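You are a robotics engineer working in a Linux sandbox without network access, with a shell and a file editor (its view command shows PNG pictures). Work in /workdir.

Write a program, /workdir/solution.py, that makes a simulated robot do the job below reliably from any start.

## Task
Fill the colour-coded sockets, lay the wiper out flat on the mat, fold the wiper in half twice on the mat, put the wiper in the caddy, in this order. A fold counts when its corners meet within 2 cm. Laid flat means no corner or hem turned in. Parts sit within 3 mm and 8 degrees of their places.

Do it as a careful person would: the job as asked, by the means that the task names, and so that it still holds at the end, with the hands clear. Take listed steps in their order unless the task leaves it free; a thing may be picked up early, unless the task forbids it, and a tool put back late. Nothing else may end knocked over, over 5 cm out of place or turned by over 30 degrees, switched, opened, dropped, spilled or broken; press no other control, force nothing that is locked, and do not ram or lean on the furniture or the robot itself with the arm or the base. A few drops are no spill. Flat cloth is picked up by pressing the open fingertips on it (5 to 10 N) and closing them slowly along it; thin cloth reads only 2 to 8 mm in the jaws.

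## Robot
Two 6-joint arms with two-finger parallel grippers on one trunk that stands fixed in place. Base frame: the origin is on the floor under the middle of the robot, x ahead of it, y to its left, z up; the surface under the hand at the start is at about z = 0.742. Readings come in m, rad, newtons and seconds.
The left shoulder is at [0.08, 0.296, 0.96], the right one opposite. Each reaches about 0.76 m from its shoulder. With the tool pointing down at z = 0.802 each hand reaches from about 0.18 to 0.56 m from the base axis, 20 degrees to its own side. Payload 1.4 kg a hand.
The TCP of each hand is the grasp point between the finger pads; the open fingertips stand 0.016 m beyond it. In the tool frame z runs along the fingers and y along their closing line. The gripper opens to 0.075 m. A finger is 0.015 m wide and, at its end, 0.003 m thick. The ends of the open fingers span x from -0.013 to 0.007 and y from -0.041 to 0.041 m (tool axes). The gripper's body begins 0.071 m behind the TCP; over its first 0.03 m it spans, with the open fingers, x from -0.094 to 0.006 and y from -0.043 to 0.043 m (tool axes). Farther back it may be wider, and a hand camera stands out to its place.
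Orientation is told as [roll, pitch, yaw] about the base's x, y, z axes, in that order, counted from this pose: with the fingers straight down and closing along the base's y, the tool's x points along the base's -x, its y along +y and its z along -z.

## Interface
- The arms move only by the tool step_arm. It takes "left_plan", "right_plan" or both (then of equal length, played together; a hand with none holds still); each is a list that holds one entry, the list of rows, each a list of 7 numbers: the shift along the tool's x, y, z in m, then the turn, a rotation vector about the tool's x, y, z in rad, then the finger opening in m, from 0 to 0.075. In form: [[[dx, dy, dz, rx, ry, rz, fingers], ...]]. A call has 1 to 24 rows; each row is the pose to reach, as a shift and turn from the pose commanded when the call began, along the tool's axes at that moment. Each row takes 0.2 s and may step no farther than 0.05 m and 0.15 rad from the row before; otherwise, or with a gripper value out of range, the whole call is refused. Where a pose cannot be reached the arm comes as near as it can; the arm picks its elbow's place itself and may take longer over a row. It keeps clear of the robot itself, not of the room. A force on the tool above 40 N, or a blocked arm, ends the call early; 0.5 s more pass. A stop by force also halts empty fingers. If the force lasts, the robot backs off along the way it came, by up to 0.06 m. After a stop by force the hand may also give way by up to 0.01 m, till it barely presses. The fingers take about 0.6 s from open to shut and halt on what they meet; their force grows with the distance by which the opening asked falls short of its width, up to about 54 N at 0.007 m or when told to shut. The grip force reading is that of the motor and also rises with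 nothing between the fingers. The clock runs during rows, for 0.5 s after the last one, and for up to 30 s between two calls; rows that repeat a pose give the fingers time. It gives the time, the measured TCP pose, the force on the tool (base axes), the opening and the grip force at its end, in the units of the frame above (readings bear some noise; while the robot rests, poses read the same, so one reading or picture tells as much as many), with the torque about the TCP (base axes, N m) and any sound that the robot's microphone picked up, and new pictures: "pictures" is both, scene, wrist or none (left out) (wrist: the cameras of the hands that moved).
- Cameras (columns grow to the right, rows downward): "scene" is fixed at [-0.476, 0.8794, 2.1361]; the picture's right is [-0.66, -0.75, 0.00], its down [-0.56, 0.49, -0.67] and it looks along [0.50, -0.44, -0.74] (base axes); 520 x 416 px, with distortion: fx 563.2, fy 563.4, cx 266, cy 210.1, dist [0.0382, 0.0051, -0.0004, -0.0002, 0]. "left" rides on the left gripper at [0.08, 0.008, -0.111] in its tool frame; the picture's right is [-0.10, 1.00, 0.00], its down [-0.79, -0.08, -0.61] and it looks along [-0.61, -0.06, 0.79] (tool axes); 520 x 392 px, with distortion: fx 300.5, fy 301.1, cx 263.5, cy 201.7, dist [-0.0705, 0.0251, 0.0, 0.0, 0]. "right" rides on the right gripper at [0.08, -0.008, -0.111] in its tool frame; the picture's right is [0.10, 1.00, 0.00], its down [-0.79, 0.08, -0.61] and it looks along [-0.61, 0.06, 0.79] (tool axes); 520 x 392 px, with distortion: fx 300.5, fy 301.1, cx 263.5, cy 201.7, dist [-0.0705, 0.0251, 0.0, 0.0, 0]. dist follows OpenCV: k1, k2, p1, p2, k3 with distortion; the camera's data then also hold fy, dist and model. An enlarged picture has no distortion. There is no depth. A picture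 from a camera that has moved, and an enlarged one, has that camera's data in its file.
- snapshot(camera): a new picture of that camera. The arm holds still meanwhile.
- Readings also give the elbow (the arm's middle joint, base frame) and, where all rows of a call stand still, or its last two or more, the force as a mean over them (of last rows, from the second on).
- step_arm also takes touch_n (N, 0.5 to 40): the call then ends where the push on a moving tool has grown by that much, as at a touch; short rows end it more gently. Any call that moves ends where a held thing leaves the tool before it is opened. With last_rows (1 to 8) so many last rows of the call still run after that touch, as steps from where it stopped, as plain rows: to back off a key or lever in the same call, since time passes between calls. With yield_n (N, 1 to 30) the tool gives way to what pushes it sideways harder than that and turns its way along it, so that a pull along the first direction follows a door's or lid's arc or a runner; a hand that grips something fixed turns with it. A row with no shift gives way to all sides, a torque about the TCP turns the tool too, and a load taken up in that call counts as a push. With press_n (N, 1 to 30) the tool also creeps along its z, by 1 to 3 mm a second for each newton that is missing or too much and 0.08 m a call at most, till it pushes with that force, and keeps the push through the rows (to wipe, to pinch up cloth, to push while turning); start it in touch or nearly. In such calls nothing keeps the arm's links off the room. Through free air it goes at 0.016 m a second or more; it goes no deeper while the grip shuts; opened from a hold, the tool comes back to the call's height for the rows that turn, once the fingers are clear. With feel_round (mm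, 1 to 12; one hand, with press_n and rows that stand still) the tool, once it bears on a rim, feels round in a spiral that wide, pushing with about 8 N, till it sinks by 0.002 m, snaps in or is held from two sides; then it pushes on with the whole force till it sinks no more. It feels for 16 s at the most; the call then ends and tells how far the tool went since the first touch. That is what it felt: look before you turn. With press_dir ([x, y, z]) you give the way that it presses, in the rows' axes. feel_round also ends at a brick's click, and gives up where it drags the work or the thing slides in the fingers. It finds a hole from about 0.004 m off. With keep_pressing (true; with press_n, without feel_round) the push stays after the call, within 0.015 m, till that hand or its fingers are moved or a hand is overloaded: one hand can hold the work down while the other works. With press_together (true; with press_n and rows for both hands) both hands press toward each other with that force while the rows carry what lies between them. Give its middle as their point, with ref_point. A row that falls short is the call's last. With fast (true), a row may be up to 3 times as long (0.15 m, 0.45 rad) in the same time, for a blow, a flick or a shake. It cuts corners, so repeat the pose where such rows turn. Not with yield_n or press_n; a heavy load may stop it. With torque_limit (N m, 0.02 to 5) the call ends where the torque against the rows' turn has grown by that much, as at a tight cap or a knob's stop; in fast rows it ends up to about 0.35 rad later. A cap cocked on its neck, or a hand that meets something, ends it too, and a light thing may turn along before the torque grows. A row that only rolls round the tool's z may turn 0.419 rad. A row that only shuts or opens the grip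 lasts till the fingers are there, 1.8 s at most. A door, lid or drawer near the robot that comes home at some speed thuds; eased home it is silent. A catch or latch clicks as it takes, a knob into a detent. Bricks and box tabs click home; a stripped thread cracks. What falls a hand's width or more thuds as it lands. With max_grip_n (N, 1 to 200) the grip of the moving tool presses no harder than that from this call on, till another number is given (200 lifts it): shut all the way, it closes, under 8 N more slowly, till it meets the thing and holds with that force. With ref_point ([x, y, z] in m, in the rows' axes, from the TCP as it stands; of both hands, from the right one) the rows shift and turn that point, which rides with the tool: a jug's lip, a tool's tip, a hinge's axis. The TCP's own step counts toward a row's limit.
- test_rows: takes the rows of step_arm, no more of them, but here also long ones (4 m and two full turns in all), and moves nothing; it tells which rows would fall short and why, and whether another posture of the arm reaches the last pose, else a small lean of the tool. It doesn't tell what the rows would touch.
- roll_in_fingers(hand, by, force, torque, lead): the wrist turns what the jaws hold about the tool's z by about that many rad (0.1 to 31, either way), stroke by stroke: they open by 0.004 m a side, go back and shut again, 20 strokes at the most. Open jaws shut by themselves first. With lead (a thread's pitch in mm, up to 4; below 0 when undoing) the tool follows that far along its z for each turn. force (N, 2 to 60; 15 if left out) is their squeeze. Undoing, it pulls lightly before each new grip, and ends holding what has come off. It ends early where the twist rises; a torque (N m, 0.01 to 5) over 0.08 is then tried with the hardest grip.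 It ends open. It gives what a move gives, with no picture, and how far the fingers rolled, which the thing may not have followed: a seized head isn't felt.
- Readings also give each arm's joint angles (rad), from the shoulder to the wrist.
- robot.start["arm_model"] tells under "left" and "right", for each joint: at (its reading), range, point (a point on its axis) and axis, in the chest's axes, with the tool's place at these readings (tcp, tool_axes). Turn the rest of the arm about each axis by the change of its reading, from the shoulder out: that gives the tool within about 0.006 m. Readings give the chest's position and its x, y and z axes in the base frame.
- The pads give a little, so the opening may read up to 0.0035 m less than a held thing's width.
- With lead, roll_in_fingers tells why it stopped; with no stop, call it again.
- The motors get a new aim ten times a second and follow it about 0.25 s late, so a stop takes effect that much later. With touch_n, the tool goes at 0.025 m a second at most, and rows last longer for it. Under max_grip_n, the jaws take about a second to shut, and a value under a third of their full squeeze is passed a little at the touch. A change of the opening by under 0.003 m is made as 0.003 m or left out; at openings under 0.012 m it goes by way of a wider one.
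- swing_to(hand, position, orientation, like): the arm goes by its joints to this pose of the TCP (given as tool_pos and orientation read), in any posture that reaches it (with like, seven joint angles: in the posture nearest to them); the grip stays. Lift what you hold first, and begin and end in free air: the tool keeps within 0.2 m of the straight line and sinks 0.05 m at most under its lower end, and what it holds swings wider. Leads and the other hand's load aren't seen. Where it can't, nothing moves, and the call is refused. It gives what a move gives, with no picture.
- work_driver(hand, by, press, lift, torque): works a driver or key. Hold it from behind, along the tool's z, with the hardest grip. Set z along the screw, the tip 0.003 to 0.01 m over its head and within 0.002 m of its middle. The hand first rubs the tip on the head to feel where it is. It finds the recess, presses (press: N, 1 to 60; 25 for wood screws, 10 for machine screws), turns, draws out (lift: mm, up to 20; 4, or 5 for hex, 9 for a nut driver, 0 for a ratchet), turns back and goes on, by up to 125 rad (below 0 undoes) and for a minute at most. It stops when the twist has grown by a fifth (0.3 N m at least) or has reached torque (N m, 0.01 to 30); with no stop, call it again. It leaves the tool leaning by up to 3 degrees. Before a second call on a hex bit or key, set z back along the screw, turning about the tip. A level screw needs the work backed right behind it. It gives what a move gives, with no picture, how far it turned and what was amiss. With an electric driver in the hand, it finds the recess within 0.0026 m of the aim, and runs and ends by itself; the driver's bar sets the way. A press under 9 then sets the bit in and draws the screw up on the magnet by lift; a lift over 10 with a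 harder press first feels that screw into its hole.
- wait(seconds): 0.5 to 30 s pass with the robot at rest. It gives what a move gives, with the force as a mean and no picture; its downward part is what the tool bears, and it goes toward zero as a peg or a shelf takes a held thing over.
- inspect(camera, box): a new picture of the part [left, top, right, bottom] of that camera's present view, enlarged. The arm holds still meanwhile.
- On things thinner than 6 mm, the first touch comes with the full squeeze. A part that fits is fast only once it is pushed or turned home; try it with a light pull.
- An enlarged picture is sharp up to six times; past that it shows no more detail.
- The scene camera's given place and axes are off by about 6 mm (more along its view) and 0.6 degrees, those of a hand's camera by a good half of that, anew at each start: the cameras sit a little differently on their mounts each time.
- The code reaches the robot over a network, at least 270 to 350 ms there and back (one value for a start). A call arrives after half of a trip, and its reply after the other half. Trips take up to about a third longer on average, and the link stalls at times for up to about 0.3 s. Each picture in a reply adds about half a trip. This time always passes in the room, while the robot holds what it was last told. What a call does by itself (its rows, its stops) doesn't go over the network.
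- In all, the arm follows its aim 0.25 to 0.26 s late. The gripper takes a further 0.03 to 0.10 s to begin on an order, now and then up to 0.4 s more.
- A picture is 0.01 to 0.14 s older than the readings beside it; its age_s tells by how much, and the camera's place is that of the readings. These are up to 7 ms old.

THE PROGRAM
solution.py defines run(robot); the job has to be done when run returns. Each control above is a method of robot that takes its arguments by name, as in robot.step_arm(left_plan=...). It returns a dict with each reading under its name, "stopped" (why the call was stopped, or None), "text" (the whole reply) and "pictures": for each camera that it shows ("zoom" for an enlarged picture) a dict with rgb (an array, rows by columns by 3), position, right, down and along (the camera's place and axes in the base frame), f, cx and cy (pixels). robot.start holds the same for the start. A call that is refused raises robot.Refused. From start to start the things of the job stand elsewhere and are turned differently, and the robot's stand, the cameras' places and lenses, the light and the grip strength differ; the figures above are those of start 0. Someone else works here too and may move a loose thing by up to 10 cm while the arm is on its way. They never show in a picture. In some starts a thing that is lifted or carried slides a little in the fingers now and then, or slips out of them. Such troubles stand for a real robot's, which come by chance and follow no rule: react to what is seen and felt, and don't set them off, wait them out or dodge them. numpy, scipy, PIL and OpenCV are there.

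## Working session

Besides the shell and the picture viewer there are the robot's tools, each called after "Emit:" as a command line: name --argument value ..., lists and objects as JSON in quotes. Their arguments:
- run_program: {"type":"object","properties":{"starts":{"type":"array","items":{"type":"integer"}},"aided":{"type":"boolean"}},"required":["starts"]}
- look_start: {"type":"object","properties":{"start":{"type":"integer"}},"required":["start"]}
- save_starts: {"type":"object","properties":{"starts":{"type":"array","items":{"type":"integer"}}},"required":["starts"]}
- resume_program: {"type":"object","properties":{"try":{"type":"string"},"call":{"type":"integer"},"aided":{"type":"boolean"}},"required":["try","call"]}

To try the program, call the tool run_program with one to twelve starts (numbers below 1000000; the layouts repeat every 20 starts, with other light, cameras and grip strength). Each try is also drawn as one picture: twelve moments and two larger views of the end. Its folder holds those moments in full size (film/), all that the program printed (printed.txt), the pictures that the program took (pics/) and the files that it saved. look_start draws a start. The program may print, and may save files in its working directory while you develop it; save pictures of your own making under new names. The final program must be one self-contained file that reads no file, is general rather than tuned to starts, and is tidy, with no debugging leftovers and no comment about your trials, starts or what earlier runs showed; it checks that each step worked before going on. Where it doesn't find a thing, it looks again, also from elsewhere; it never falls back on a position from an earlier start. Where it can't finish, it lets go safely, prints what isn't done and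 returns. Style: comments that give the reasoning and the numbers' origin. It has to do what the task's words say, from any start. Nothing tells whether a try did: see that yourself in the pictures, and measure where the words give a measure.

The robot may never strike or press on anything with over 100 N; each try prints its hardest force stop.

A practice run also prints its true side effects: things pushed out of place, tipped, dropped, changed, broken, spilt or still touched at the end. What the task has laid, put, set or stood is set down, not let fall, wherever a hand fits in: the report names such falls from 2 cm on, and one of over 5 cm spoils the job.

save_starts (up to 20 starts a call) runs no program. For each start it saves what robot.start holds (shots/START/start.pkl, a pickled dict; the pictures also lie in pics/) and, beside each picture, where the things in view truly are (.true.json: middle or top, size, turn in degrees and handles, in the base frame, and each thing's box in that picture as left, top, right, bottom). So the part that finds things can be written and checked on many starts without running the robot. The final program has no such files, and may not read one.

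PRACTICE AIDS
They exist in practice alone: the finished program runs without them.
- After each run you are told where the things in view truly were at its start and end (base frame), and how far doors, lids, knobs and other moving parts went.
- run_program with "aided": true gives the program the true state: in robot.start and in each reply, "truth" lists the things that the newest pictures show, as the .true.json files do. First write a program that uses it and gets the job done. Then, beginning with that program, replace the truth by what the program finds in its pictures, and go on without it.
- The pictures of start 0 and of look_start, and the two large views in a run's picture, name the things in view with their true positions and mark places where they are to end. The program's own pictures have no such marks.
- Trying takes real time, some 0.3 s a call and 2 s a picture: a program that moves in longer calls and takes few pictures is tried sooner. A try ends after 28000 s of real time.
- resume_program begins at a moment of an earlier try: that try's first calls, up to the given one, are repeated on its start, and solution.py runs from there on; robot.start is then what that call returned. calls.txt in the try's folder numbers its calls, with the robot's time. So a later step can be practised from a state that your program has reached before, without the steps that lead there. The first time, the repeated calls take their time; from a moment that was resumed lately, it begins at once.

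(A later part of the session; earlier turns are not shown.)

```bash
cd /workdir; sed -n 1,320p src/65_folding.py
```

```text
# ---------------------------------------------------------------------------------------------
# Steps 2 to 4: the wiper is laid out, folded twice and put away
# ---------------------------------------------------------------------------------------------

# Least widths in the fingers.  Empty they read 0, and each layer of cloth adds about 1 mm.
TWO_LAYERS, THREE_LAYERS, FOUR_LAYERS = 0.0012, 0.0028, 0.0035
OVER_RIM = STRIP_Z + 0.032      # held any lower, the drooping packet pushes the caddy along


def touching(xy, R):
    """Where the fingertips rest on cloth; a leaning tip meets it with its edge, 7 mm off its line."""
    return at(xy, MAT_Z + 0.001 + 0.007 * abs(R[2, 0]))


def facing_in(ahead, side, lean=0.0):
    """Axes of a hand that faces the other one and closes along `ahead`; leaning that way, it reaches farther.

    Tilted by 0.45, the two grippers' bodies stay 3 cm apart when their tips are 13 cm apart.
    """
    return turn(-lean * at(across(ahead), 0)) @ tool(angle_of(-side * across(ahead)), 0.45)


def polyline(corners, steps):
    """Rows along straight pieces between corners, no entry changing by more than its step."""
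    corners = np.array(corners, float)
    return [row for a, b in zip(corners, corners[1:])
            for row in np.linspace(a, b, int(np.max(np.abs(b - a) / steps)) + 2)[1:]]


class Folding:
    def __init__(self, rig, kitting):
        self.rig, self.kitting = rig, kitting
        self.near_edge, self.right_edge = rig.mat - MAT_HALF
        self.place = rig.mat + [-0.03, -0.33]       # where the wiper is expected
        self.ahead = np.array([1.0, 0.0])           # about the direction of its long side as it lay flat
        self.z = HEM_Z                              # the height of its outline
        self.smoothed = 0                           # the packet's hems have been flattened at so many corners
        self.askew = False                          # its top hem has been seen to fall short
        self.caddy_seen = False                     # since the packet was last moved toward it
        self.mishaps = 0                            # moves in a row that have gone wrong
        self.scoops = 0                             # grips that have missed some of the packet's layers
        self.nudges = 0                             # moves of the packet where it has caught on the caddy
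        self.pulls = 0                              # pulls at its top layer in the tray

    # -- Looking

    def view(self, arm, target):
        """A picture with the target in the part of it that the fingers leave free; after a mishap, from elsewhere."""
        yaw, height = arm.outward(target) + (0, -0.3, 0.5)[self.mishaps % 3], 0.96 - 0.02 * (self.mishaps % 3)
        for tilt in np.arange(-0.1, 0.7, 0.1):
            R = tool(yaw, tilt)
            p = at(target + target - arm.camera_at(at(target, height), R).on_plane([260, 120], MAT_Z), height)
            while p[0] < 0.25:      # keeps the camera off the robot's own deck
                p[0] += 0.01
            if arm.ease(p, R) > 0.03:
                self.rig.fly({arm: (p, R, OPEN)}, hold=1)
                return [self.rig.look(arm)]
        return []

    def survey(self):
        """Finds the wiper, and looks from more places until its whole hem has been seen."""
        arm, z = self.rig.left if self.place[1] > self.rig.mat[1] + 0.06 else self.rig.right, self.z
        self.clear_for(arm)
        cameras = self.view(arm, self.place)
        search = [self.place + shift for shift in ([0, -0.2], [0.15, 0], [0, 0.2], [-0.15, 0])] + [self.rig.mat]
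        for _ in range(8):
            outline = Outline(cameras, self.place, z) if cameras else None
            if outline and outline.found:
                self.place = outline.centre
                if len(outline.unseen) < 4:
                    break
                # The next view is aimed where most of the hem is still hidden.
                target = outline.unseen[(dist(outline.unseen[:, None], outline.unseen) < 0.1).sum(1).argmax()]
            elif search:
                target = search.pop(0)
            cameras += self.view(arm, target)
        if not (outline and outline.found):
            raise Unfinished("the wiper is nowhere to be seen")
        self.ahead = outline.facing(self.ahead).ahead
        return outline

    def clear_for(self, arm):
        other = self.rig.right if arm is self.rig.left else self.rig.left
        if other.pose[0][1] * other.side < 0.4:
            park(self.rig, other)

    # -- Touching

    def hover(self, spots, opening, outline):
        """Goes above {arm: (place, axes)}, and checks from there that the wiper is still as the outline has it."""
        self.rig.fly({arm: (at(xy, MAT_Z + 0.06), R, opening) for arm, (xy, R) in spots.items()}, hold=1)
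        cameras = [self.rig.look(arm) for arm in spots]
        if not all(outline.agrees(camera) for camera in cameras):
            raise Unfinished("the wiper is no longer where it was")
        return cameras

    def press(self, spots, opening, force):
        """Sets open fingertips down at {arm: (place, axes)}; returns the places commanded."""
        self.rig.fly({arm: (touching(xy, R) + 0.012 * UP, R, opening) for arm, (xy, R) in spots.items()}, pace=0.015)
        aims = {arm: touching(xy + 0.7 * (xy - arm.pose[0][:2]), R) for arm, (xy, R) in spots.items()}
        self.go({arm: [(aims[arm], R, opening, force * share) for share in (0, 0.3, 0.6, 1, 1)]
                 for arm, (_, R) in spots.items()})
        return aims

    def go(self, paths):
        stopped = self.rig.follow(paths)
        if stopped:
            raise Unfinished(f"a move with the wiper was cut short: {stopped}")

    def close(self, paths):
        """Like go, for closing fingers: a pleat that buckles between them can be taken for a lost hold and end the call."""
        for _ in range(4):
            if not self.rig.follow(paths):
                return
            gap = max(min(arm.width for arm in paths), 0)
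            paths = {arm: [row for row in path if row[2] <= gap] for arm, path in paths.items()}

    def pinch(self, spots, opening, force, sound, shift=(0, 0)):
        """Presses on the wiper and closes slowly along it, while the hands move by `shift`.

        Unless each hand's hold is then `sound`, the fingers smooth the cloth out again.
        """
        aims = self.press(spots, opening, force)

        def paths(rows):
            return {arm: [(aims[arm] + at(shift, 0) * (1 - gap / opening), R, gap, force * share) for gap, share in rows]
                    for arm, (_, R) in spots.items()}

        self.close(paths([(opening, 1)] + polyline([(opening, 1), (0, 1)], 0.0045) + [(0, 1)] * 3))
        if not all([sound(arm) for arm in spots]):
            self.rig.follow(paths(polyline([(0, 1), (opening, 1), (opening, 0)], [0.0045, 0.5])))
            raise Unfinished("the fingers didn't catch a clean pleat")
        self.go(paths([(0, 0.5), (0, 0)]))

    def even_pleat(self, arm):
        """Whether the hem lies flat on both sides of the shut fingers; a fingertip can ruck up a second pleat."""
        p, R = arm.pose
        steps = plane_grid([0, 0.025], [0.04, 0.02], 0.001)
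        red = red_on_plane([self.rig.look(arm)], at(p[:2] + steps @ unit(R[:2, [1, 0]].T), HEM_Z))[1]
        hem = (red * steps[..., 1]).max(1)[np.abs(steps[:, 0, 0]) > 0.012]
        return arm.width > TWO_LAYERS and np.ptp(hem) < 0.009

    def check_hold(self, arms):
        for arm in arms:
            if arm.width < TWO_LAYERS:
                raise Unfinished(f"the {arm.name} hand has no hold on the wiper")

    def rise(self, *arms):
        self.rig.withdraw(arms, 0.8, pace=0.015)

    def tilt_for(self, arm, spots, turns):
        """The yaws and the least tilt with which a hand follows these spots on the mat and turns."""
        yaws = turns + np.mean([arm.outward(xy) for xy in spots] - turns)
        some = np.linspace(0, len(spots) - 1, 4).astype(int)
        return yaws, max(arm.least_tilt([at(spots[i], MAT_Z), at(spots[i], MAT_Z + 0.06)], yaws[i]) for i in some)

    def rub(self, arm, way, opening):
        """Sets open fingertips down, takes them through a list of (place, axes) under light pressure, and lifts them."""
        self.press({arm: way[0]}, opening, 3)
        self.go({arm: [(touching(xy, R), R, opening, 3) for xy, R in way]})
        # Friction leaves the soft arm about 8 mm behind.
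        xy, R = way[-1]
        self.go({arm: [(touching(2 * xy - arm.pose[0][:2], R), R, opening, 3)] * 2 + [(touching(xy, R), R, opening, 0)]})
        self.rise(arm)

    def drag(self, arm, outline, spots, yaws, tilt, opening):
        """Slides the wiper under open fingertips, which go through the spots and yaws.

        They hold it better than the mat does, so it follows them like a card.
        """
        way = [(xy, tool(yaw, tilt)) for xy, yaw in zip(spots, yaws)]
        self.clear_for(arm)
        self.hover({arm: way[0]}, opening, outline)
        self.rub(arm, way, opening)
        self.place = spots[-1] + turned(outline.centre - spots[0], yaws[-1] - yaws[0])
        self.ahead = turned(outline.ahead, yaws[-1] - yaws[0])

    def slide(self, outline, offset, stations):
        """Slides the folded wiper, held at an offset from its centre, through (x, y, turn) stations."""
        stations = [(*outline.centre, 0)] + stations
        rows = np.array(stations[:1] + polyline(stations, [0.015, 0.015, 0.08]))
        spots = rows[:, :2] + turned(offset, rows[:, 2])
        plans = {arm: self.tilt_for(arm, spots, rows[:, 2]) for arm in self.rig.arms}
        arm = min(plans, key=lambda arm: plans[arm][1] + 0.05 * arm.side)   # the right one is farther from the parts
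        self.drag(arm, outline, spots, *plans[arm], OPEN)

    def tow(self, outline, goal, angle):
        """Draws the flat wiper to a goal and turns it by an angle.

        One layer buckles if it is pushed or twisted.  So it is held far to the front, at a spot
        behind which it swings by the angle of its own accord, as a trailer does.
        """
        holds = plane_grid([0, 0], outline.size / 2 - 0.026, 0.01).reshape(-1, 2) @ [outline.ahead, outline.left]
        travels = goal + turned(holds, angle) - outline.centre - holds
        shares = np.linspace(0, 1, int(dist(travels, 0).max() / 0.015) + 3)
        spots, turns = outline.centre + holds + shares[:, None, None] * travels, np.zeros((len(shares), len(holds)))
        for i in range(1, len(shares)):
            # 0.008 m2 stands for the wiper's size; it comes from summing the friction over its area.
            levers = (across(turned(holds, turns[i - 1])) * travels).sum(1) * shares[1]
            turns[i] = turns[i - 1] + levers / (0.008 + dist(holds, 0) ** 2)
        # A pressing fingertip can catch on the mat's edge, so a hold ends before it would cross that.
        inside = (MAT_HALF - np.abs(spots - self.rig.mat)).min(-1)
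        free = (inside * np.sign(inside[0]) > 0.019) & (spots[..., 0] > self.near_edge + 0.02)
        ends = np.cumprod(free & (dist(spots, self.rig.right.foot) < 0.61), 0).sum(0) - 1
        lead, length = (holds * unit(travels)).sum(1), dist(travels, 0) * shares[ends]
        cost = np.abs(angle - turns[ends, np.arange(len(ends))]) - 8 * lead * length + 20 * np.maximum(0.03 - lead, 0)
        usable = np.nonzero((ends > 0) & (length > 0.015))[0]
        for i in usable[np.argsort(cost[usable])][:60:3]:
            way = spots[:ends[i] + 1, i]
            yaws, tilt = self.tilt_for(self.rig.right, way, turns[:ends[i] + 1, i])
            if tilt < 0.7:
                return self.drag(self.rig.right, outline, way, yaws, tilt, 0.016)
        raise Unfinished("the wiper is out of reach")

    # -- Step 2: flat on the mat

    def lay_out(self, outline):
        """One move toward the flat wiper's place on the mat; says whether it is there already.

        A hem that meets the mat's 2 mm step head on is turned under.  So one corner is lifted over
        the step, and the hem then climbs it slantwise, starting from that corner.
        """
        mat = self.rig.mat
        # At x = 0.48 both hands reach it well and have room to lay the first fold toward the robot.
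        goal = np.array([np.clip(0.48, mat[0] - 0.04, mat[0] + 0.04), mat[1] - 0.03])
        # The left hand has the longer way to its hem, and is to get there with 2.5 cm to spare.
        while goal[1] < mat[1] and self.rig.left.ease(at(goal + [0.022, 0.096], MAT_Z), facing_in(heading(0), 1)) < 0.03:
            goal[1] += 0.005
        angle, onto = angle_of(outline.ahead), outline.corners[[0, 3], 1] - self.right_edge
        if dist(outline.centre, goal) < 0.025 and abs(angle) < 0.15:
            return True
        # The far corner leads if it is the nearer to the mat, unless it would have to be lifted out of reach.
        end = 1 if angle > 0 and (onto[1] > 0.004 or mat[0] < 0.5) else -1

        def slanted(least, x, pick, depth):
            """Tows until the hem slants by `least`, with the corner that `pick` picks so deep on the mat."""
            slant = end * max(end * angle, least) - angle
            offsets = turned(outline.corners - outline.centre, slant)
            self.tow(outline, np.array([max(x, self.near_edge + 0.02 - offsets[:, 0].min()),
                                        self.right_edge + depth - pick(offsets[[0, 3], 1])]), slant)

        # Drawn by its near corner, the wiper swings toward the table's edge; by its far one, out of reach.
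        x = self.near_edge + 0.21 if end > 0 else goal[0]
        if onto.min() > 0.01:
            self.tow(outline, goal, -angle)
        elif onto.max() > 0.06:         # there is room for the fingers on the mat
            slanted(max(abs(angle), 0.3) + 0.1, outline.centre[0], min, 0.04)
        elif onto.max() > 0.004:
            slanted(0.3, outline.centre[0], max, 0.095)
        elif onto.max() < -0.06 or end * angle < 0.05 or end * (outline.centre[0] - x) > 0.04:
            slanted(0.15, x, max, -0.025)
        else:
            self.lift_corner(outline, end, 0.07 - onto.max())
        return False

    def stretch(self, outline):
        """Draws a pleat out of the unfolded wiper, by one end of the side that has lost most length."""
        arm, ends, options = self.rig.right, np.roll(outline.corners, -1, 0), []
        lost = WIPER[[1, 0, 1, 0]] - dist(outline.corners, ends)
        a, b = outline.corners[lost.argmax()], ends[lost.argmax()]
        for end, way in ((a, unit(a - b)), (b, unit(b - a))):
            spots = end + 0.03 * across(unit(b - a)) + np.linspace(-0.04, lost.max() - 0.02, 7)[:, None] * way
            yaws, tilt = self.tilt_for(arm, spots, np.zeros(len(spots)))
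            inside = (MAT_HALF - np.abs(spots - self.rig.mat)).min(1)
            options.append((min((inside * np.sign(inside[0])).min(), 0.04) - 0.1 * tilt, spots, yaws, tilt))
        self.drag(arm, outline, *max(options, key=lambda option: option[0])[1:], 0.016)

    def lift_corner(self, outline, end, by):
        """Pinches up the near (-1) or far (1) left corner, and lays it down again farther to the left."""
        arm, left, yaw = self.rig.right, outline.left, angle_of(outline.ahead)
        corner, inset = outline.corners[3 * (end > 0)], 0.022 * end * outline.ahead + 0.027 * left
        swing = 2.5 * end * by      # rad a metre: see tow
        R = tool(yaw, max(arm.least_tilt([at(corner - inset + [0, k * by], MAT_Z + z) for z in (0, 0.06)], yaw + k * swing)
                          for k in (0, 1)))
        camera, = self.hover({arm: (corner - inset, R)}, 0.04, outline)
        xy = corner_seen(camera, corner, unit(inset)) - inset
        self.pinch({arm: (xy, R)}, 0.04, 7, lambda arm: arm.width > TWO_LAYERS, -0.02 * left)
        start = xy - 0.02 * left
        goal, R_goal = start + [0, by], turn(swing * UP) @ R
        rows = polyline([(*start, 0.004, 0), (*start, 0.024, 0), (*(goal - [0, 0.01]), 0.024, swing), (*goal, 0.014, swing),
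                         (*goal, 0.004, swing)], [0.01, 0.01, 0.008, 0.1])
        self.go({arm: [(at(row, MAT_Z + row[2]), turn(row[3] * UP) @ R, 0) for row in rows]})
        # Opening under pressure, the outer finger draws the pleat out again; the hand moves on to take up slack.
        rows = polyline([(0, 0), (0, 5), (0.04, 5), (0.04, 0)], [0.004, 1.5])
        self.go({arm: [(touching(goal + gap / 2 * (turned(left, swing) + [0, 0.7]), R_goal), R_goal, gap, force)
                       for gap, force in rows]})
        self.rise(arm)
        self.place, self.ahead = outline.centre + [swing / 8, by / 2], turned(outline.ahead, swing)

    # -- Step 3: the folds

    def lean_for(self, spots, ahead, height):
        return max(arm.least_lean([at(xy, MAT_Z + height)], lambda lean: facing_in(ahead, arm.side, lean))
                   for arm, xy in spots.items())

    def fold_first(self, outline):
        """Lifts the wiper by the middles of its long hems, so that the halves hang together, and lays it down."""
        rig, ahead = self.rig, outline.ahead
        # The near half goes underneath and loses 2 to 8 mm on the way, most on the left; the holds make up for it.
        spots = {rig.left: outline.corners[[0, 3]].mean(0) - 0.025 * outline.left + 0.0035 * ahead,
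                 rig.right: outline.corners[[1, 2]].mean(0) + 0.025 * outline.left + 0.001 * ahead}
        top = max(self.near_edge + 0.22 - outline.centre[0], 0.01)
        lean = self.lean_for({arm: xy + top * ahead for arm, xy in spots.items()}, ahead, 0.18)

        def holds(lean):
            return {arm: (xy, facing_in(ahead, arm.side, lean)) for arm, xy in spots.items()}

        self.hover(holds(self.lean_for(spots, ahead, 0.06)), 0.04, outline)
        self.pinch(holds(0), 0.04, 7, self.even_pleat)
        # The halves hang 14 to 17 cm long.  Their hems are first brushed along the mat until they trail, and
        # then kept taut on the way down; set down slack, the lower hem would be rolled under.
        way = [(0, 0.18), (0, 0.17), (0.07, 0.137), (0.12, 0.1), (0.165, 0.052), (0.19, 0.015), (0.21, 0.006)]
        rows = polyline([(0, 0.005, 0)] + [(top - back, height, lean * (1 - back / 0.21)) for back, height in way],
                        [0.011, 0.011, 0.1])
        self.go({arm: [(at(xy + shift * ahead, MAT_Z + height), facing_in(ahead, arm.side, lean), 0)
                       for shift, height, lean in rows] for arm, xy in spots.items()})
        self.check_hold(spots)
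        rig.grip({arm: 0.04 for arm in spots}, rows=4)
```

```bash
cd /workdir; sed -n 321,626p src/65_folding.py
```

```text
        self.rise(*spots)
        self.place = outline.centre + (top - 0.135) * ahead

    def turn_strip(self, outline):
        """Slides the strip to where the second fold is made: pointing ahead, its open side to the left."""
        # Nearer than 0.26 the hands would meet the robot's deck; farther left, the parts in their sockets.
        goal = np.array([max(0.26, self.near_edge + 0.015) + WIPER[1] / 2, self.rig.mat[1]])
        angle = np.pi / 2 - angle_of(outline.ahead)
        if dist(outline.centre, goal) < 0.014 and abs(angle) < 0.1:
            return True
        # While it turns, its corners are to stay on the mat.
        pivot = np.maximum(goal, self.rig.mat - MAT_HALF + 0.175)
        stations = [(*pivot, 0), (*pivot, angle)] if abs(angle) > 0.3 else []
        self.slide(outline, np.zeros(2), stations + [(*goal, angle)])
        return False

    def fold_second(self, outline):
        """Carries the strip's near end over onto its far end."""
        rig, ahead, left = self.rig, -outline.left, outline.ahead
        near, far = outline.corners[[3, 0]].mean(0), outline.corners[[2, 1]]
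        opening = 0.04      # of the fingers; as much cloth goes into the pleat, and comes out of it again

        def hands(middle, left):
            return {arm: middle + arm.side * (outline.size[0] / 2 - 0.021) * left for arm in rig.arms}

        def poses(middle, left, height, lean, gap):
            return {arm: (at(xy, MAT_Z + height), facing_in(-across(left), arm.side, lean), gap)
                    for arm, xy in hands(middle, left).items()}

        def swing(shares, end, end_left, lean):
            """An arch 7.5 cm high, well within the 10 cm of cloth between the fingers and the fold."""
            path = [poses(start + k * (end - start), unit(left + k * (end_left - left)),
                          0.006 + 0.008 * k + 0.15 * np.sqrt(k - k * k), lean * k, 0) for k in shares]
            self.go({arm: [row[arm] for row in path] for arm in rig.arms})
            self.check_hold(rig.arms)

        # The inner fingers pin the strip and the outer ones, from 5 mm beyond it, push its hem toward
        # them: so both layers buckle.
        start = near + (opening - 0.005) * ahead
        holds = {arm: (xy, facing_in(ahead, arm.side, 0.05))
                 for arm, xy in hands(start - opening / 2 * ahead, left).items()}
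        self.hover(holds, opening, outline)
        self.pinch(holds, opening, 8, lambda arm: arm.width > THREE_LAYERS, opening / 2 * ahead)
        shares = (1 - np.cos(np.linspace(0, np.pi, 25)[1:])) / 2
        swing(shares[:11], far.mean(0) - opening * ahead, left, 0)

        # Pinching draws the far end a centimetre or two out of place, so it is measured again from half way.
        far = np.array([corner_seen(rig.look(arm), xy, unit(ahead + arm.side * left)) for arm, xy in zip(rig.arms, far)])
        end_left = unit(far[0] - far[1])
        ahead = -across(end_left)
        end = far.mean(0) - opening * ahead
        swing(shares[11:], end, end_left, self.lean_for(hands(end, end_left), ahead, 0.012))

        # The hem stands up between the fingers.  The near one stays in front of it while they open, and
        # then passes on above it, so that it springs out flat.
        lean = self.lean_for(hands(end + 0.036 * ahead, end_left), ahead, 0.04)
        for shift, height in (0.002, 0.016), (0.013, 0.028):
            middle = at(end + shift * ahead, height) + 0.045 / 2 * at(np.cos(lean) * ahead, np.sin(lean))
            rig.fly(poses(middle[:2], end_left, middle[2], lean, 0.045), pace=0.005)
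        rig.fly(poses(end, end_left, 0.13, lean, None))
        self.place, self.z, self.smoothed = end - 0.015 * ahead, PACKET_Z, 0

    def turn_packet(self, outline):
        """Turns the packet so that its last fold faces the tray; says whether it does already."""
        angle = wrap(self.kitting.caddy.yaw - angle_of(outline.ahead))
        if abs(angle) < 0.3:
            return True
        self.slide(outline, np.zeros(2), [(*outline.centre, angle)])
        return False

    def pin(self, arm, side, spot, outline, tilt, stages):
        """Pins the packet with a hand's left (1) or right (-1) fingertip.

        Returns the path on which that one stays while the other goes through (opening, roll, force) stages.
        """
        yaw, (gap, roll, force) = angle_of(outline.ahead), stages[0]
        middle, R = spot - side * gap / 2 * outline.left, tool(yaw, tilt, roll)
        self.rig.fly({arm: (at(middle, MAT_Z + 0.035), R, gap)})
        tip = self.press({arm: (middle, R)}, gap, force)[arm] + side * gap / 2 * R[:, 1] + 0.0035 * UP
        rows = [(tool(yaw, tilt, roll), gap, force) for gap, roll, force in polyline(stages, [0.004, 0.05, 1.5])]
        return {arm: [(tip - side * gap / 2 * R[:, 1], R, gap, force) for R, gap, force in rows]}

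    def flatten_hem(self, outline, end):
        """Takes out what the pinch leaves in the upper layers at the near (-1) or far (1) corner.

        A ruck is brushed out to the hem.  A kink 15 mm from the hem, pressed flat, springs back to 45 degrees, so
        it is bent the other way: one fingertip holds the hem down and draws it toward the other, raising an arch.
        """
        rig, arm, left, yaw = self.rig, self.rig.right, outline.left, angle_of(outline.ahead)
        hem = outline.corners[1 + (end > 0)] - 0.016 * end * outline.ahead
        tilt = max(arm.least_tilt([at(hem + inset * left, MAT_Z + z) for z in (0, 0.06)], yaw, roll=roll)
                   for inset, roll in ((0.07, -0.15), (0.03, 0)))

        def stroke(spot, *stages):
            self.go(self.pin(arm, 1, spot, outline, tilt, stages))
            rig.withdraw([arm], MAT_Z + 0.035, pace=0.015)

        self.clear_for(arm)
        self.hover({arm: (hem, tool(yaw, tilt))}, 0.012, outline)
        for _ in range(3):
            # These rolls keep the brushing finger 3 mm above the pinning one, just touching the top layer.
            stroke(hem + OPEN * left, (0.012, -0.15, 4), (0.03, -0.1, 4), (OPEN, -0.05, 4), (OPEN, -0.05, 4), (OPEN, -0.05, 0))
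            # The stroke can take the whole packet along by a centimetre, so its edge is measured again too.
            rig.fly({arm: (at(hem, MAT_Z + 0.06), tool(yaw, tilt), 0.012)}, hold=1)
            camera = rig.look(arm)
            hem = edge_seen(camera, hem, -left)
            top = top_hem_seen(camera, hem, left, 0.032)
            if dist(top, hem) < 0.014:
                break
        stroke(top + 0.033 * left, (0.012, -0.15, 4), (0.034, -0.15, 4), (0.034, 0, 4), (0.034, 0, 4),
               (0.023, 0, 4), (0.023, 0, 4), (0.034, 0, 4), (0.034, 0, 0))
        self.rise(arm)

    # -- Step 4: into the caddy

    def tray_plan(self):
        """How far along the tray the packet is to lie, and the hand's tilts on the mat and in the tray.

        A tilted hand reaches farther, but its camera then hangs low over the parts in their sockets.
        """
        arm, caddy, options = self.rig.left, self.kitting.caddy, []
        for along in np.arange(0.13, 0.195, 0.01):      # the packet then has a centimetre to spare at each end
            def tilt(aside, least):
                return arm.least_tilt([at(caddy.place([along, aside]), z) for z in (TRAY_Z, OVER_RIM)], caddy.yaw, least)

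            first = tilt(-0.135, 0)
            last = tilt(0.075, tilt(-0.05, max(first - 0.2, 0)))    # a greater change would twist the packet
            room = min(hand_room(at(caddy.place([along, aside]), z), tool(caddy.yaw, last), 0.03, self.kitting.things())
                       for aside, z in ((-0.05, OVER_RIM), (0, STRIP_Z + 0.01), (0.04, TRAY_Z + 0.01), (0.07, TRAY_Z + 0.006)))
            options.append((min(room, 0.02) - 0.1 * first - 0.1 * abs(along - 0.15), along, first, last))
        return max(options)[1:]

    def line_up(self, outline):
        """Slides the packet abreast of the tray, with room for a leaning hand; says whether it is there already."""
        caddy = self.kitting.caddy
        goal, angle = caddy.place([self.tray_plan()[0], -0.355]), wrap(caddy.yaw - angle_of(outline.ahead))
        if np.all(np.abs(caddy.local(outline.centre) - caddy.local(goal)) < [0.015, 0.02]) and abs(angle) < 0.12:
            return True
        self.slide(outline, -0.025 * outline.ahead, [(*goal, angle)])
        return False

    def scoop(self, outline):
        """Takes the packet by its last fold.

        The fold is a loop whose tip stands 7 mm off the mat.  One finger slides under it like a
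        spatula and the other comes down on it, so that no layer is shifted against another.
        """
        rig, arm, left, yaw = self.rig, self.rig.left, outline.left, angle_of(outline.ahead)
        fold = outline.corners[[0, 3]].mean(0) - 0.012 * (self.scoops % 2) * outline.ahead
        # Rolled by 0.9, the gripper's body just clears the mat.  For more reach it comes in slantwise, not
        # tilted: a raised corner of the fingertip would dent the loop instead of passing under it.
        slant = arm.least_lean([at(fold - 0.035 * left, z) for z in (MAT_Z, OVER_RIM)],
                               lambda slant: tool(yaw + slant, 0, -0.9))
        R = tool(yaw + slant, 0, -0.9)
        self.clear_for(arm)
        camera, = self.hover({arm: (fold + 0.02 * left, R)}, 0.028, outline)
        edge = edge_seen(camera, fold, left)
        clearance = 0 if self.scoops else 0.001     # of the lower fingertip; pressed on the mat, it would dig in

        def pose(gap, under, lag):
            return touching(edge - under * left, R) + clearance * UP - gap / 2 * R[:, 1] + lag, R, gap

        lag = np.zeros(3)
        for height in (0.008, 0.001):
            rig.fly({arm: pose(0.028, -0.01, lag + height * UP)}, pace=0.012)
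            lag += 0.7 * (pose(0.028, -0.01, height * UP)[0] - arm.pose[0])
        rows = polyline([(0.028, -0.01), (0.028, 0.018), (0, 0.026)], [0.0045, 0.004])
        self.close({arm: [pose(*row, lag) for row in rows + rows[-1:] * 3]})
        # Of a blunt loop the fingers may catch only the outer layer, which the carry then draws askew.  But
        # each grip shifts it a little too, so after two misses that has to do.
        if arm.width < (THREE_LAYERS if self.scoops < 2 else TWO_LAYERS):
            self.scoops += 1
            self.go({arm: [pose(*row, lag) for row in rows[::-1]]})
            raise Unfinished("the fingers didn't catch all the wiper's layers")

    def put_away(self, outline):
        """Draws the packet by its last fold over the tray's rim, and lays it down inside."""
        rig, arm, caddy = self.rig, self.rig.left, self.kitting.caddy
        along, first, last = self.tray_plan()
        self.scoop(outline)

        def clear(p, R, gap):
            """The pose, raised until the hand keeps off the parts."""
            while hand_room(p, R, gap, self.kitting.things()) < 0.008:
                p = p + 0.002 * UP
            return p, R, gap

        def inside(aside, z, tilt):
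            return at(caddy.place([along, aside]), z), tool(caddy.yaw, tilt)

        aside = 0.058 if arm.width > FOUR_LAYERS else 0.07      # from a thin hold, the packet trails farther behind
        poses = [(at(arm.pose[0], MAT_Z + 0.008), arm.pose[1]), inside(-0.135, OVER_RIM, first),
                 inside(-0.05, OVER_RIM, last), inside(aside, TRAY_Z + 0.01, last)]
        self.caddy_seen = False
        self.go({arm: [clear(*pose, 0) for pose in glide(poses, 0.012)]})
        self.check_hold([arm])
        # The inner finger stays where it is, and the outer one stops short of the wall.
        rig.move({arm: clear(*inside(aside + 0.008, TRAY_Z + 0.01, last), 0.02)}, pace=0.006, hold=2)
        self.rise(arm)
        self.place = caddy.place([along, 0])

    def settle(self, outline):
        """Slides a packet that lies across the rim on into the tray or, if it is mostly outside, back."""
        caddy = self.kitting.caddy
        self.nudges += 1
        if self.nudges > 4:
            raise Unfinished("the wiper won't lie within the tray")
        along, first, last = self.tray_plan()
        here, aside = caddy.local(outline.centre)
        # It is held 4 cm off its middle, away from the rim, and no nearer to the parts than when it is put in.
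        hold, goal, tilt = (0.04, 0.04, last) if aside > -0.1 else (-0.04, -0.25, first)
        rows = [(max(here, along), min(aside + hold, 0.06), 0),
                (along + max(along - here, 0), goal, wrap(caddy.yaw - angle_of(outline.ahead)))]
        rows = np.array(rows[:1] + polyline(rows, [0.015, 0.015, 0.08]))
        spots, yaws = caddy.place(rows[:, :2]), caddy.yaw + rows[:, 2] - rows[-1, 2] / 2
        tilt = self.rig.left.least_tilt([at(xy, MAT_Z + z) for xy in spots[[0, -1]] for z in (0, 0.06)], caddy.yaw, tilt)
        self.drag(self.rig.left, outline, spots, yaws, tilt, 0.02)

    def even_up(self, outline):
        """Draws the top layers out to the hem if the carry has shifted them; says whether they are even already.

        The tray's floor, unlike the mat, holds the bottom layer better than the layers hold one another.
        """
        rig, arm, left, yaw = self.rig, self.rig.left, outline.left, angle_of(outline.ahead)
        hem = outline.corners[2] - 0.025 * outline.ahead
        R = tool(yaw, arm.least_tilt([at(hem + inset * left, MAT_Z + z) for inset in (0, 0.06) for z in (0, 0.06)], yaw))
        rig.fly({arm: (at(hem, MAT_Z + 0.06), R, 0.012)}, hold=1)
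        camera = rig.look(arm)
        hem = edge_seen(camera, hem, -left)
        top = top_hem_seen(camera, hem, left, 0.054)
        short = (top - hem) @ left
        # The top corner stands about 13 mm high, which leaves 15 mm of the task's 2 cm; the step looks 4 mm less.
        self.askew = short > 0.018
        if short < 0.012 or self.pulls and not self.askew or self.pulls == 3:
            return True
        self.pulls += 1
        start = top + 0.025 * left
        end = start - min(short + 0.002, 0.024) * left      # a longer pull takes the second layer along
        rig.fly({arm: (at(start, MAT_Z + 0.035), R, 0.012)})
        self.rub(arm, [(xy, R) for xy in [start] + polyline([start, end], 0.006)], 0.012)
        return False

    # -- The order of the work

    def recover(self):
        """After a mishap: lowers what is still held, lets go of it and gets the hands clear."""
        rig = self.rig
        for arm in rig.arms:
            p, R = arm.pose
            if arm.gap < 0.005 and arm.width > 0.001:
                rig.move({arm: (at(p, min(p[2], self.kitting.floor_at(p) + 0.012)), R, 0)}, pace=0.012)
        rig.grip({arm: np.clip(arm.width, 0.03, OPEN) for arm in rig.arms}, rows=4)
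        self.rise(*rig.arms)
        rig.withdraw(rig.arms, 0.87)

    def advance(self):
        """Looks how far the work has got, and makes the next move; says whether it is all done."""
        outline, caddy = self.survey(), self.kitting.caddy
        folds = outline.folds()
        ready = self.smoothed == 2
        if ready and not self.caddy_seen:
            self.kitting.run()      # makes sure of the parts again, and finds where the caddy now stands
            self.caddy_seen = True
        on_caddy = ready and caddy.within(CADDY_BOX, outline.corners).any()
        if on_caddy and not caddy.within(TRAY_BOX, outline.corners, 0.005).all():
            self.settle(outline)
        elif on_caddy and not self.even_up(outline):
            pass
        elif folds is None and outline.area > 0.75 * WIPER.prod():
            self.stretch(outline)
        elif folds is None:
            raise Unfinished("the wiper lies neither flat nor evenly folded")
        elif folds == 0:
            if self.lay_out(outline):
                self.fold_first(outline)
        elif folds == 1:
            if self.turn_strip(outline):
                self.fold_second(outline)
        elif on_caddy:
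            return True
        elif not ready:
            if self.turn_packet(outline):
                self.flatten_hem(outline, (1, -1)[self.smoothed])
                self.smoothed += 1
        elif self.line_up(outline):
            self.put_away(outline)
        return False

    def run(self):
        """Lays the wiper out, folds it twice and puts it away; without mishaps that takes about 12 moves."""
        for _ in range(30):
            try:
                if self.mishaps:
                    self.recover()
                if self.advance():
                    break
                self.mishaps = 0
            except Unfinished as mishap:
                self.mishaps += 1
                if self.mishaps > 5:
                    raise
                print(f"trying again: {mishap}")
        else:
            raise Unfinished("the wiper's moves don't lead to the goal")
        if self.askew:
            raise Unfinished("it is in the caddy, but its corners were seen more than 2 cm apart")
```

```bash
cd /workdir; cat src/50_parts.py
```

```text
# ---------------------------------------------------------------------------------------------
# The parts and the caddy, and how they are found
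# ---------------------------------------------------------------------------------------------

class Part:
    """A round part.  Its pose is its foot's middle and the direction from there to its top."""

    def __init__(self, name, colour, rings, paint, crisp):
        self.name, self.colour = name, colour
        self.rings = np.array(rings) / 1000     # (height, radius) from the foot up
        self.paint = paint                      # between rings: 1 the code's colour, 0 another, 2 either
        self.crisp = crisp                      # the rings that show as sharp edges
        self.radius, self.height = self.rings[0, 1], self.rings[-1, 0]
        painted = [self.rings[i:i + 2, 0] for i, kind in enumerate(paint) if kind == 1]
        self.middle = (np.min(painted) + np.max(painted)) / 2
        self.foot = self.axis = None
        self.seated = False
        self.mishaps = 0

    def circles(self, camera, foot, axis, angles):
        """Points on all rings, at angles counted from the side that faces the camera."""
        side = unit(np.cross(axis, camera.p - foot))
        spokes = np.cos(angles)[..., None] * np.cross(side, axis) + np.sin(angles)[..., None] * side
        return foot + self.rings[:, :1, None] * axis + self.rings[:, 1:, None] * spokes

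    def wire(self, camera, foot, axis):
        """Its outline and the near halves of its rings, as fit_edges takes them."""
        away = np.linalg.norm(np.cross(axis, camera.p - foot))
        rim = np.arccos(np.minimum(self.rings[:, 1:] / away, 0.9))       # where the view grazes each ring
        arcs = [self.circles(camera, foot, axis, rim * np.linspace(-0.9, 0.9, 17) + d)[self.crisp] for d in (0, 0.01)]
        sides = self.circles(camera, foot, axis, rim * [-1, 1])
        edges = [[points.reshape(-1, 3) for points in arcs]]
        for i, length in enumerate(np.diff(self.rings[:, 0])):
            shares = np.linspace(0, 1, int(length / 0.002) + 2)[1:-1, None, None]
            edges.append([(sides[i] + (shares + d) * (sides[i + 1] - sides[i])).reshape(-1, 3) for d in (0, 0.01)])
        return tuple(np.concatenate(points) for points in zip(*edges))

    def surface(self):
        """Points about 1 cm apart on the part where it now is."""
        heights = np.linspace(0, self.height, 9)
        radii = np.interp(heights, *self.rings.T)
        side = unit(np.cross(self.axis, [0.3, 0.5, 0.8]))
        spokes = turn(np.linspace(0, 2 * np.pi, 10, endpoint=False)[:, None] * self.axis) @ side
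        spokes = np.r_[spokes, np.zeros((1, 3))]
        return (self.foot + heights[:, None, None] * self.axis + radii[:, None, None] * spokes).reshape(-1, 3)

    def sunk(self):
        """What shows of it when it stands in its socket."""
        other = copy.copy(self)
        other.rings = np.maximum(self.rings, [STRIP_Z - TRAY_Z, 0])
        return other

    def overlap(self, camera, foot, axis):
        """How well (0 to 1) a pose explains where a picture shows this part's colour.

        Also gives the share of the part that is in view, and the shift (pixels) that would help.
        """
        if not hasattr(camera, "colours"):
            camera.colours = colour_masks(camera.rgb)
        rings = camera.pixel(self.circles(camera, foot, axis, np.linspace(0, 2 * np.pi, 12, endpoint=False)))
        margin = 0.3 * np.ptp(rings[0], axis=0).max()
        low = np.clip(rings.min((0, 1)) - margin, 0, camera.clear.shape[::-1]).astype(int)
        high = np.clip(rings.max((0, 1)) + margin, 0, camera.clear.shape[::-1]).astype(int)
        if not camera.inside(rings).any():
            return 0.0, 0.0, np.zeros(2)
        drawn = np.zeros((high - low)[::-1], np.uint8)
        for i in range(len(self.paint))[::1 if (camera.p - foot) @ axis > self.middle else -1]:    # far ones first
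            hull = cv2.convexHull(np.round((rings[i:i + 2].reshape(-1, 2) - low) * 16).astype(np.int32))
            cv2.fillConvexPoly(drawn, hull, self.paint[i], shift=4)
        window = np.s_[low[1]:high[1], low[0]:high[0]]
        counts = camera.clear[window] & (drawn != 2)
        expected, seen = counts & (drawn == 1), counts & camera.colours[self.colour][window]
        pieces = ndimage.label(seen)[0]
        touching = np.unique(pieces[seen & (drawn > 0)])
        if len(touching):       # a patch that stands apart is another thing, such as the socket's label
            seen = np.isin(pieces, touching)
        in_view = sample(camera.clear, rings).mean() ** 2
        if not expected.any() or not seen.any():
            return 0.0, in_view, np.zeros(2)
        # The best shift lays the most of the colour where it belongs.
        half = np.array(drawn.shape) // 3
        pattern = np.float32([0, 1, 0.4])[drawn]
        fits = cv2.matchTemplate(np.pad(seen, np.c_[half, half]).astype(np.float32), pattern, cv2.TM_CCORR)
        shift = (np.argwhere(fits > 0.98 * fits.max()).mean(0) - half)[::-1]
        return (expected & seen).sum() / (expected | seen).sum(), in_view, shift

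    def pose_at(self, xy, floor, direction=None):
        """Standing at xy, or lying with its coloured middle there and its top toward a direction."""
        if direction is None:
            return at(xy, floor), UP
        axis = at(heading(direction), 0)
        return at(xy, floor + self.radius) - self.middle * axis, axis

    def centred(self, camera, foot, axis, limit):
        """Slides a pose level, by `limit` at most, onto the colour in a picture: (match, in view, foot)."""
        middle = start = foot + self.middle * axis
        for rounds in range(3):
            match, in_view, shift = self.overlap(camera, middle - self.middle * axis, axis)
            if match < 0.05 or rounds == 2:
                return match, in_view, middle - self.middle * axis
            step = at(camera.on_plane(camera.pixel(middle) + shift, start[2]) - start[:2], 0)
            middle = start + step * min(1, limit / (np.linalg.norm(step) + 1e-9))

    def refined(self, camera, foot, axis, limit=0.006):
        """A nearly known pose on a level floor, fitted to one picture: (score, foot, axis)."""
        foot = self.centred(camera, foot, axis, limit)[2]
        middle = self.middle * axis

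        def pose(x):
            turned = turn([0, 0, x[2]])
            return foot + [x[0], x[1], 0] + middle - turned @ middle, turned @ axis

        x, share = fit_edges(camera, lambda x: self.wire(camera, *pose(x)), [0, 0, 0], [0.003, 0.003, 0.2],
                             [0.004, 0.002, 0.001])
        return (self.overlap(camera, *pose(x))[0] + share) / 2, *pose(x)

    def stands_out(self, camera, foot, axis):
        """How much its unpainted sections differ from its paint and from the floor: little, if the pose is end for end."""
        rings = self.circles(camera, foot, axis, np.linspace(-0.6, 0.6, 5))
        points, painted = np.linspace(rings[:-1], rings[1:], 7, axis=1)[:, 1:-1], np.equal(self.paint, 1)
        beside = (self.radius + 0.008) * unit(np.cross(axis, camera.p - foot))
        own, *floors = (camera.sample(shades(camera), points[~painted] + k * beside) for k in (0, -1, 1))
        paint = np.median(camera.sample(shades(camera), points[painted]), (0, 1, 2))
        return np.min([dist(own, other) for other in (paint, *floors)], 0).mean()

    def locate(self, cameras, floor_at):
        """The pose, standing or lying, that agrees best with all the pictures; two Nones if none does.

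        From one place a standing part can look like a lying one; from two it can't.
        """
        matches = []
        for camera in cameras:
            self.overlap(camera, camera.p + camera.R[:, 2], UP)
            mask = opened(camera.colours[self.colour] & camera.clear, 1)
            _, _, stats, middles = cv2.connectedComponentsWithStats(mask.astype(np.uint8))
            for area, pixel in zip(stats[1:, cv2.CC_STAT_AREA], middles[1:]):
                distance = dist(at(camera.on_plane(pixel, TABLE_Z), TABLE_Z), camera.p)
                # The colour shows over 1.5 to 30 square cm, whichever way a part faces.
                if distance > 0.6 or not 1.5e-4 < area * (distance / camera.f) ** 2 < 30e-4:
                    continue
                for floor in {floor_at(camera.on_plane(pixel, TABLE_Z + z)) for z in (0.01, 0.025, 0.04)}:
                    for direction in (None, *np.arange(0, 2 * np.pi, np.pi / 8)):
                        xy = camera.on_plane(pixel, floor + (self.middle if direction is None else self.radius))
                        foot, axis = self.pose_at(xy, floor, direction)
                        match, in_view, foot = self.centred(camera, foot, axis, 0.02)
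                        borne = any(floor_at(foot + share * self.height * axis) == floor for share in (0.35, 0.6))
                        if match > 0.35 and in_view > 0.5 and borne:
                            # Views agree to 5 mm.  A pose that few of them show starts with a doubt.
                            votes = [self.centred(other, foot, axis, 0.005)[:2] for other in cameras] + [(0.3, 0.4)]
                            votes, weights = np.transpose(votes)
                            matches.append((votes @ weights / weights.sum() + 0.1 * axis[2], camera, foot, axis))
        # The colour alone doesn't tell top from foot; the edges of the whole shape do.
        fits = []
        for agreement, camera, foot, axis in sorted(matches, key=lambda match: -match[0])[:6]:
            score, foot, axis = self.refined(camera, foot, axis)
            fits.append((agreement + score, foot, axis))
        score, foot, axis = max(fits, key=lambda fit: fit[0], default=(0, None, None))
        return (foot, axis) if score > 0.95 else (None, None)       # true matches reach 1.2 to 1.8


def kit():
    """The five parts, measured in close pictures (mm)."""
    gauge = [(0, 9.9), (44, 9.9), (45, 5.5), (65, 5.5)], (1, 1, 0), [0, 1, 3]
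    return [Part("wax stick", "blue", [(0, 11.4), (34.7, 11.4), (61, 11.4)], (0, 1), [0, 1, 2]),
            Part("red gauge", "red", *gauge), Part("green gauge", "green", *gauge),
            Part("tip brush", "brown", [(0, 11), (48.5, 11), (49.5, 8), (71, 9.7)], (1, 1, 2), [0, 1]),
            Part("oil dropper", "yellow", [(0, 13.5), (24, 13.5), (44, 13.5), (52, 13.5), (63, 6.5), (84, 2.7)],
                 (1, 2, 1, 1, 0), [0, 4])]


STRIP_Z = TABLE_Z + 0.024       # the top of the socket strip and of the tray's rim
TRAY_Z = TABLE_Z + 0.004        # the floor of the tray and of the sockets
PITCH = 0.04
LABEL_HALF = np.array([0.005, 0.013])
LABEL_AHEAD = -0.024            # from its socket, along the caddy
CADDY_BOX = np.array([[-0.033, -0.108], [0.297, 0.108]])    # from the middle socket: along, across
TRAY_BOX = np.array([[0.031, -0.1], [0.289, 0.1]])


def find_labels(camera):
    """The colour labels in a picture, as (colour, place, direction of the long side)."""
    points = plane_grid(camera.on_plane(camera.pixel(camera.p + camera.R[:, 2]), STRIP_Z), 0.3, 0.001)
    pixels = camera.pixel(at(points, STRIP_Z)).astype(np.float32)
    a, b = tints(cv2.remap(camera.rgb, pixels, None, cv2.INTER_LINEAR))
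    seen = cv2.remap(camera.clear.astype(np.uint8), pixels, None, cv2.INTER_NEAREST) > 0
    pieces = ndimage.label(opened((np.hypot(a, b) > 0.2) & seen, 1))[0]
    labels = []
    for number, window in enumerate(ndimage.find_objects(pieces), 1):
        piece = pieces[window] == number
        if 170 < piece.sum() < 400:         # 26 by 10 mm, give or take the blur
            spots = points[window][piece]
            spread, axes = np.linalg.eigh(np.cov(spots.T))
            if np.all(np.abs(np.sqrt(3 * spread) - LABEL_HALF) < 0.0017) and piece.sum() > 1e7 * np.sqrt(spread.prod()):
                u, v = np.median(a[window][piece]), np.median(b[window][piece])
                colour = "blue" if v < -0.15 else "green" if u < 0 else "red" if u > v else \
                    "yellow" if v > 0.58 else "brown"
                labels.append((colour, spots.mean(0), axes[:, 1]))
    return labels


class Caddy:
    """The caddy's pose, given by its middle socket and the direction from there into the tray."""

    def __init__(self):
        self.origin, self.yaw = None, 0.0
        self.slots = None       # for each colour, how many pitches its socket lies to the left of the middle

    def place(self, local, pose=None):
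        x, y, yaw = (*self.origin, self.yaw) if pose is None else pose
        local = np.asarray(local, float)
        return [x, y] + local[..., :1] * heading(yaw) + local[..., 1:] * across(heading(yaw))

    def local(self, xy):
        return (np.asarray(xy)[..., :2] - self.origin) @ np.c_[heading(self.yaw), across(heading(self.yaw))]

    def socket(self, part):
        return self.place([0, self.slots[part.colour] * PITCH])

    def within(self, box, xy, margin=0.0):
        local = self.local(xy)
        return ((local > box[0] - margin) & (local < box[1] + margin)).all(-1)

    def read_code(self, cameras):
        """Finds the row of five labels, and which colour is where; says whether it could."""
        labels = [label for camera in cameras for label in find_labels(camera)]
        for _, middle, along in labels:
            along = along * np.sign(along[1])       # the caddy's front faces the robot
            row = {}
            for colour, place, _ in labels:
                slot = round((place - middle) @ along / PITCH)
                if abs(slot) <= 2 and dist(place, middle + slot * PITCH * along) < 0.008:
                    row[colour] = slot
            if sorted(row.values()) == [-2, -1, 0, 1, 2]:
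                self.slots = row
                return any([self.sight(camera) for camera in cameras])
        return False

    def sight(self, camera):
        """Takes the pose from a picture that shows two labels or more; says whether it did."""
        labels = find_labels(camera)
        poses = []
        for colour, place, along in labels:
            for other, there, _ in labels:
                gap = (self.slots[other] - self.slots[colour]) * PITCH
                if gap > 0 and abs(dist(place, there) - gap) < 0.004 and abs(unit(there - place) @ along) > 0.97:
                    yaw = angle_of(there - place) - np.pi / 2
                    poses.append((gap, *self.place([-LABEL_AHEAD, -self.slots[colour] * PITCH], (*place, yaw)), yaw))
        if not poses:
            return False
        *origin, self.yaw = max(poses)[1:]
        self.origin = np.array(origin)
        return True

    def wire(self, pose):
        """The outlines of the labels, as fit_edges takes them."""
        corners = LABEL_HALF * [[-1, -1], [-1, 1], [1, 1], [1, -1], [-1, -1]]
        ring = np.concatenate([np.linspace(a, b, count)[1:-1]
                               for a, b, count in zip(corners, corners[1:], (12, 7, 12, 7))])
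        onward = ring + 0.001 * (np.abs(ring) < LABEL_HALF - 1e-6)
        middles = np.array([[[LABEL_AHEAD, slot * PITCH]] for slot in self.slots.values()])
        return tuple(at(self.place((middles + points).reshape(-1, 2), pose), STRIP_Z) for points in (ring, onward))
```

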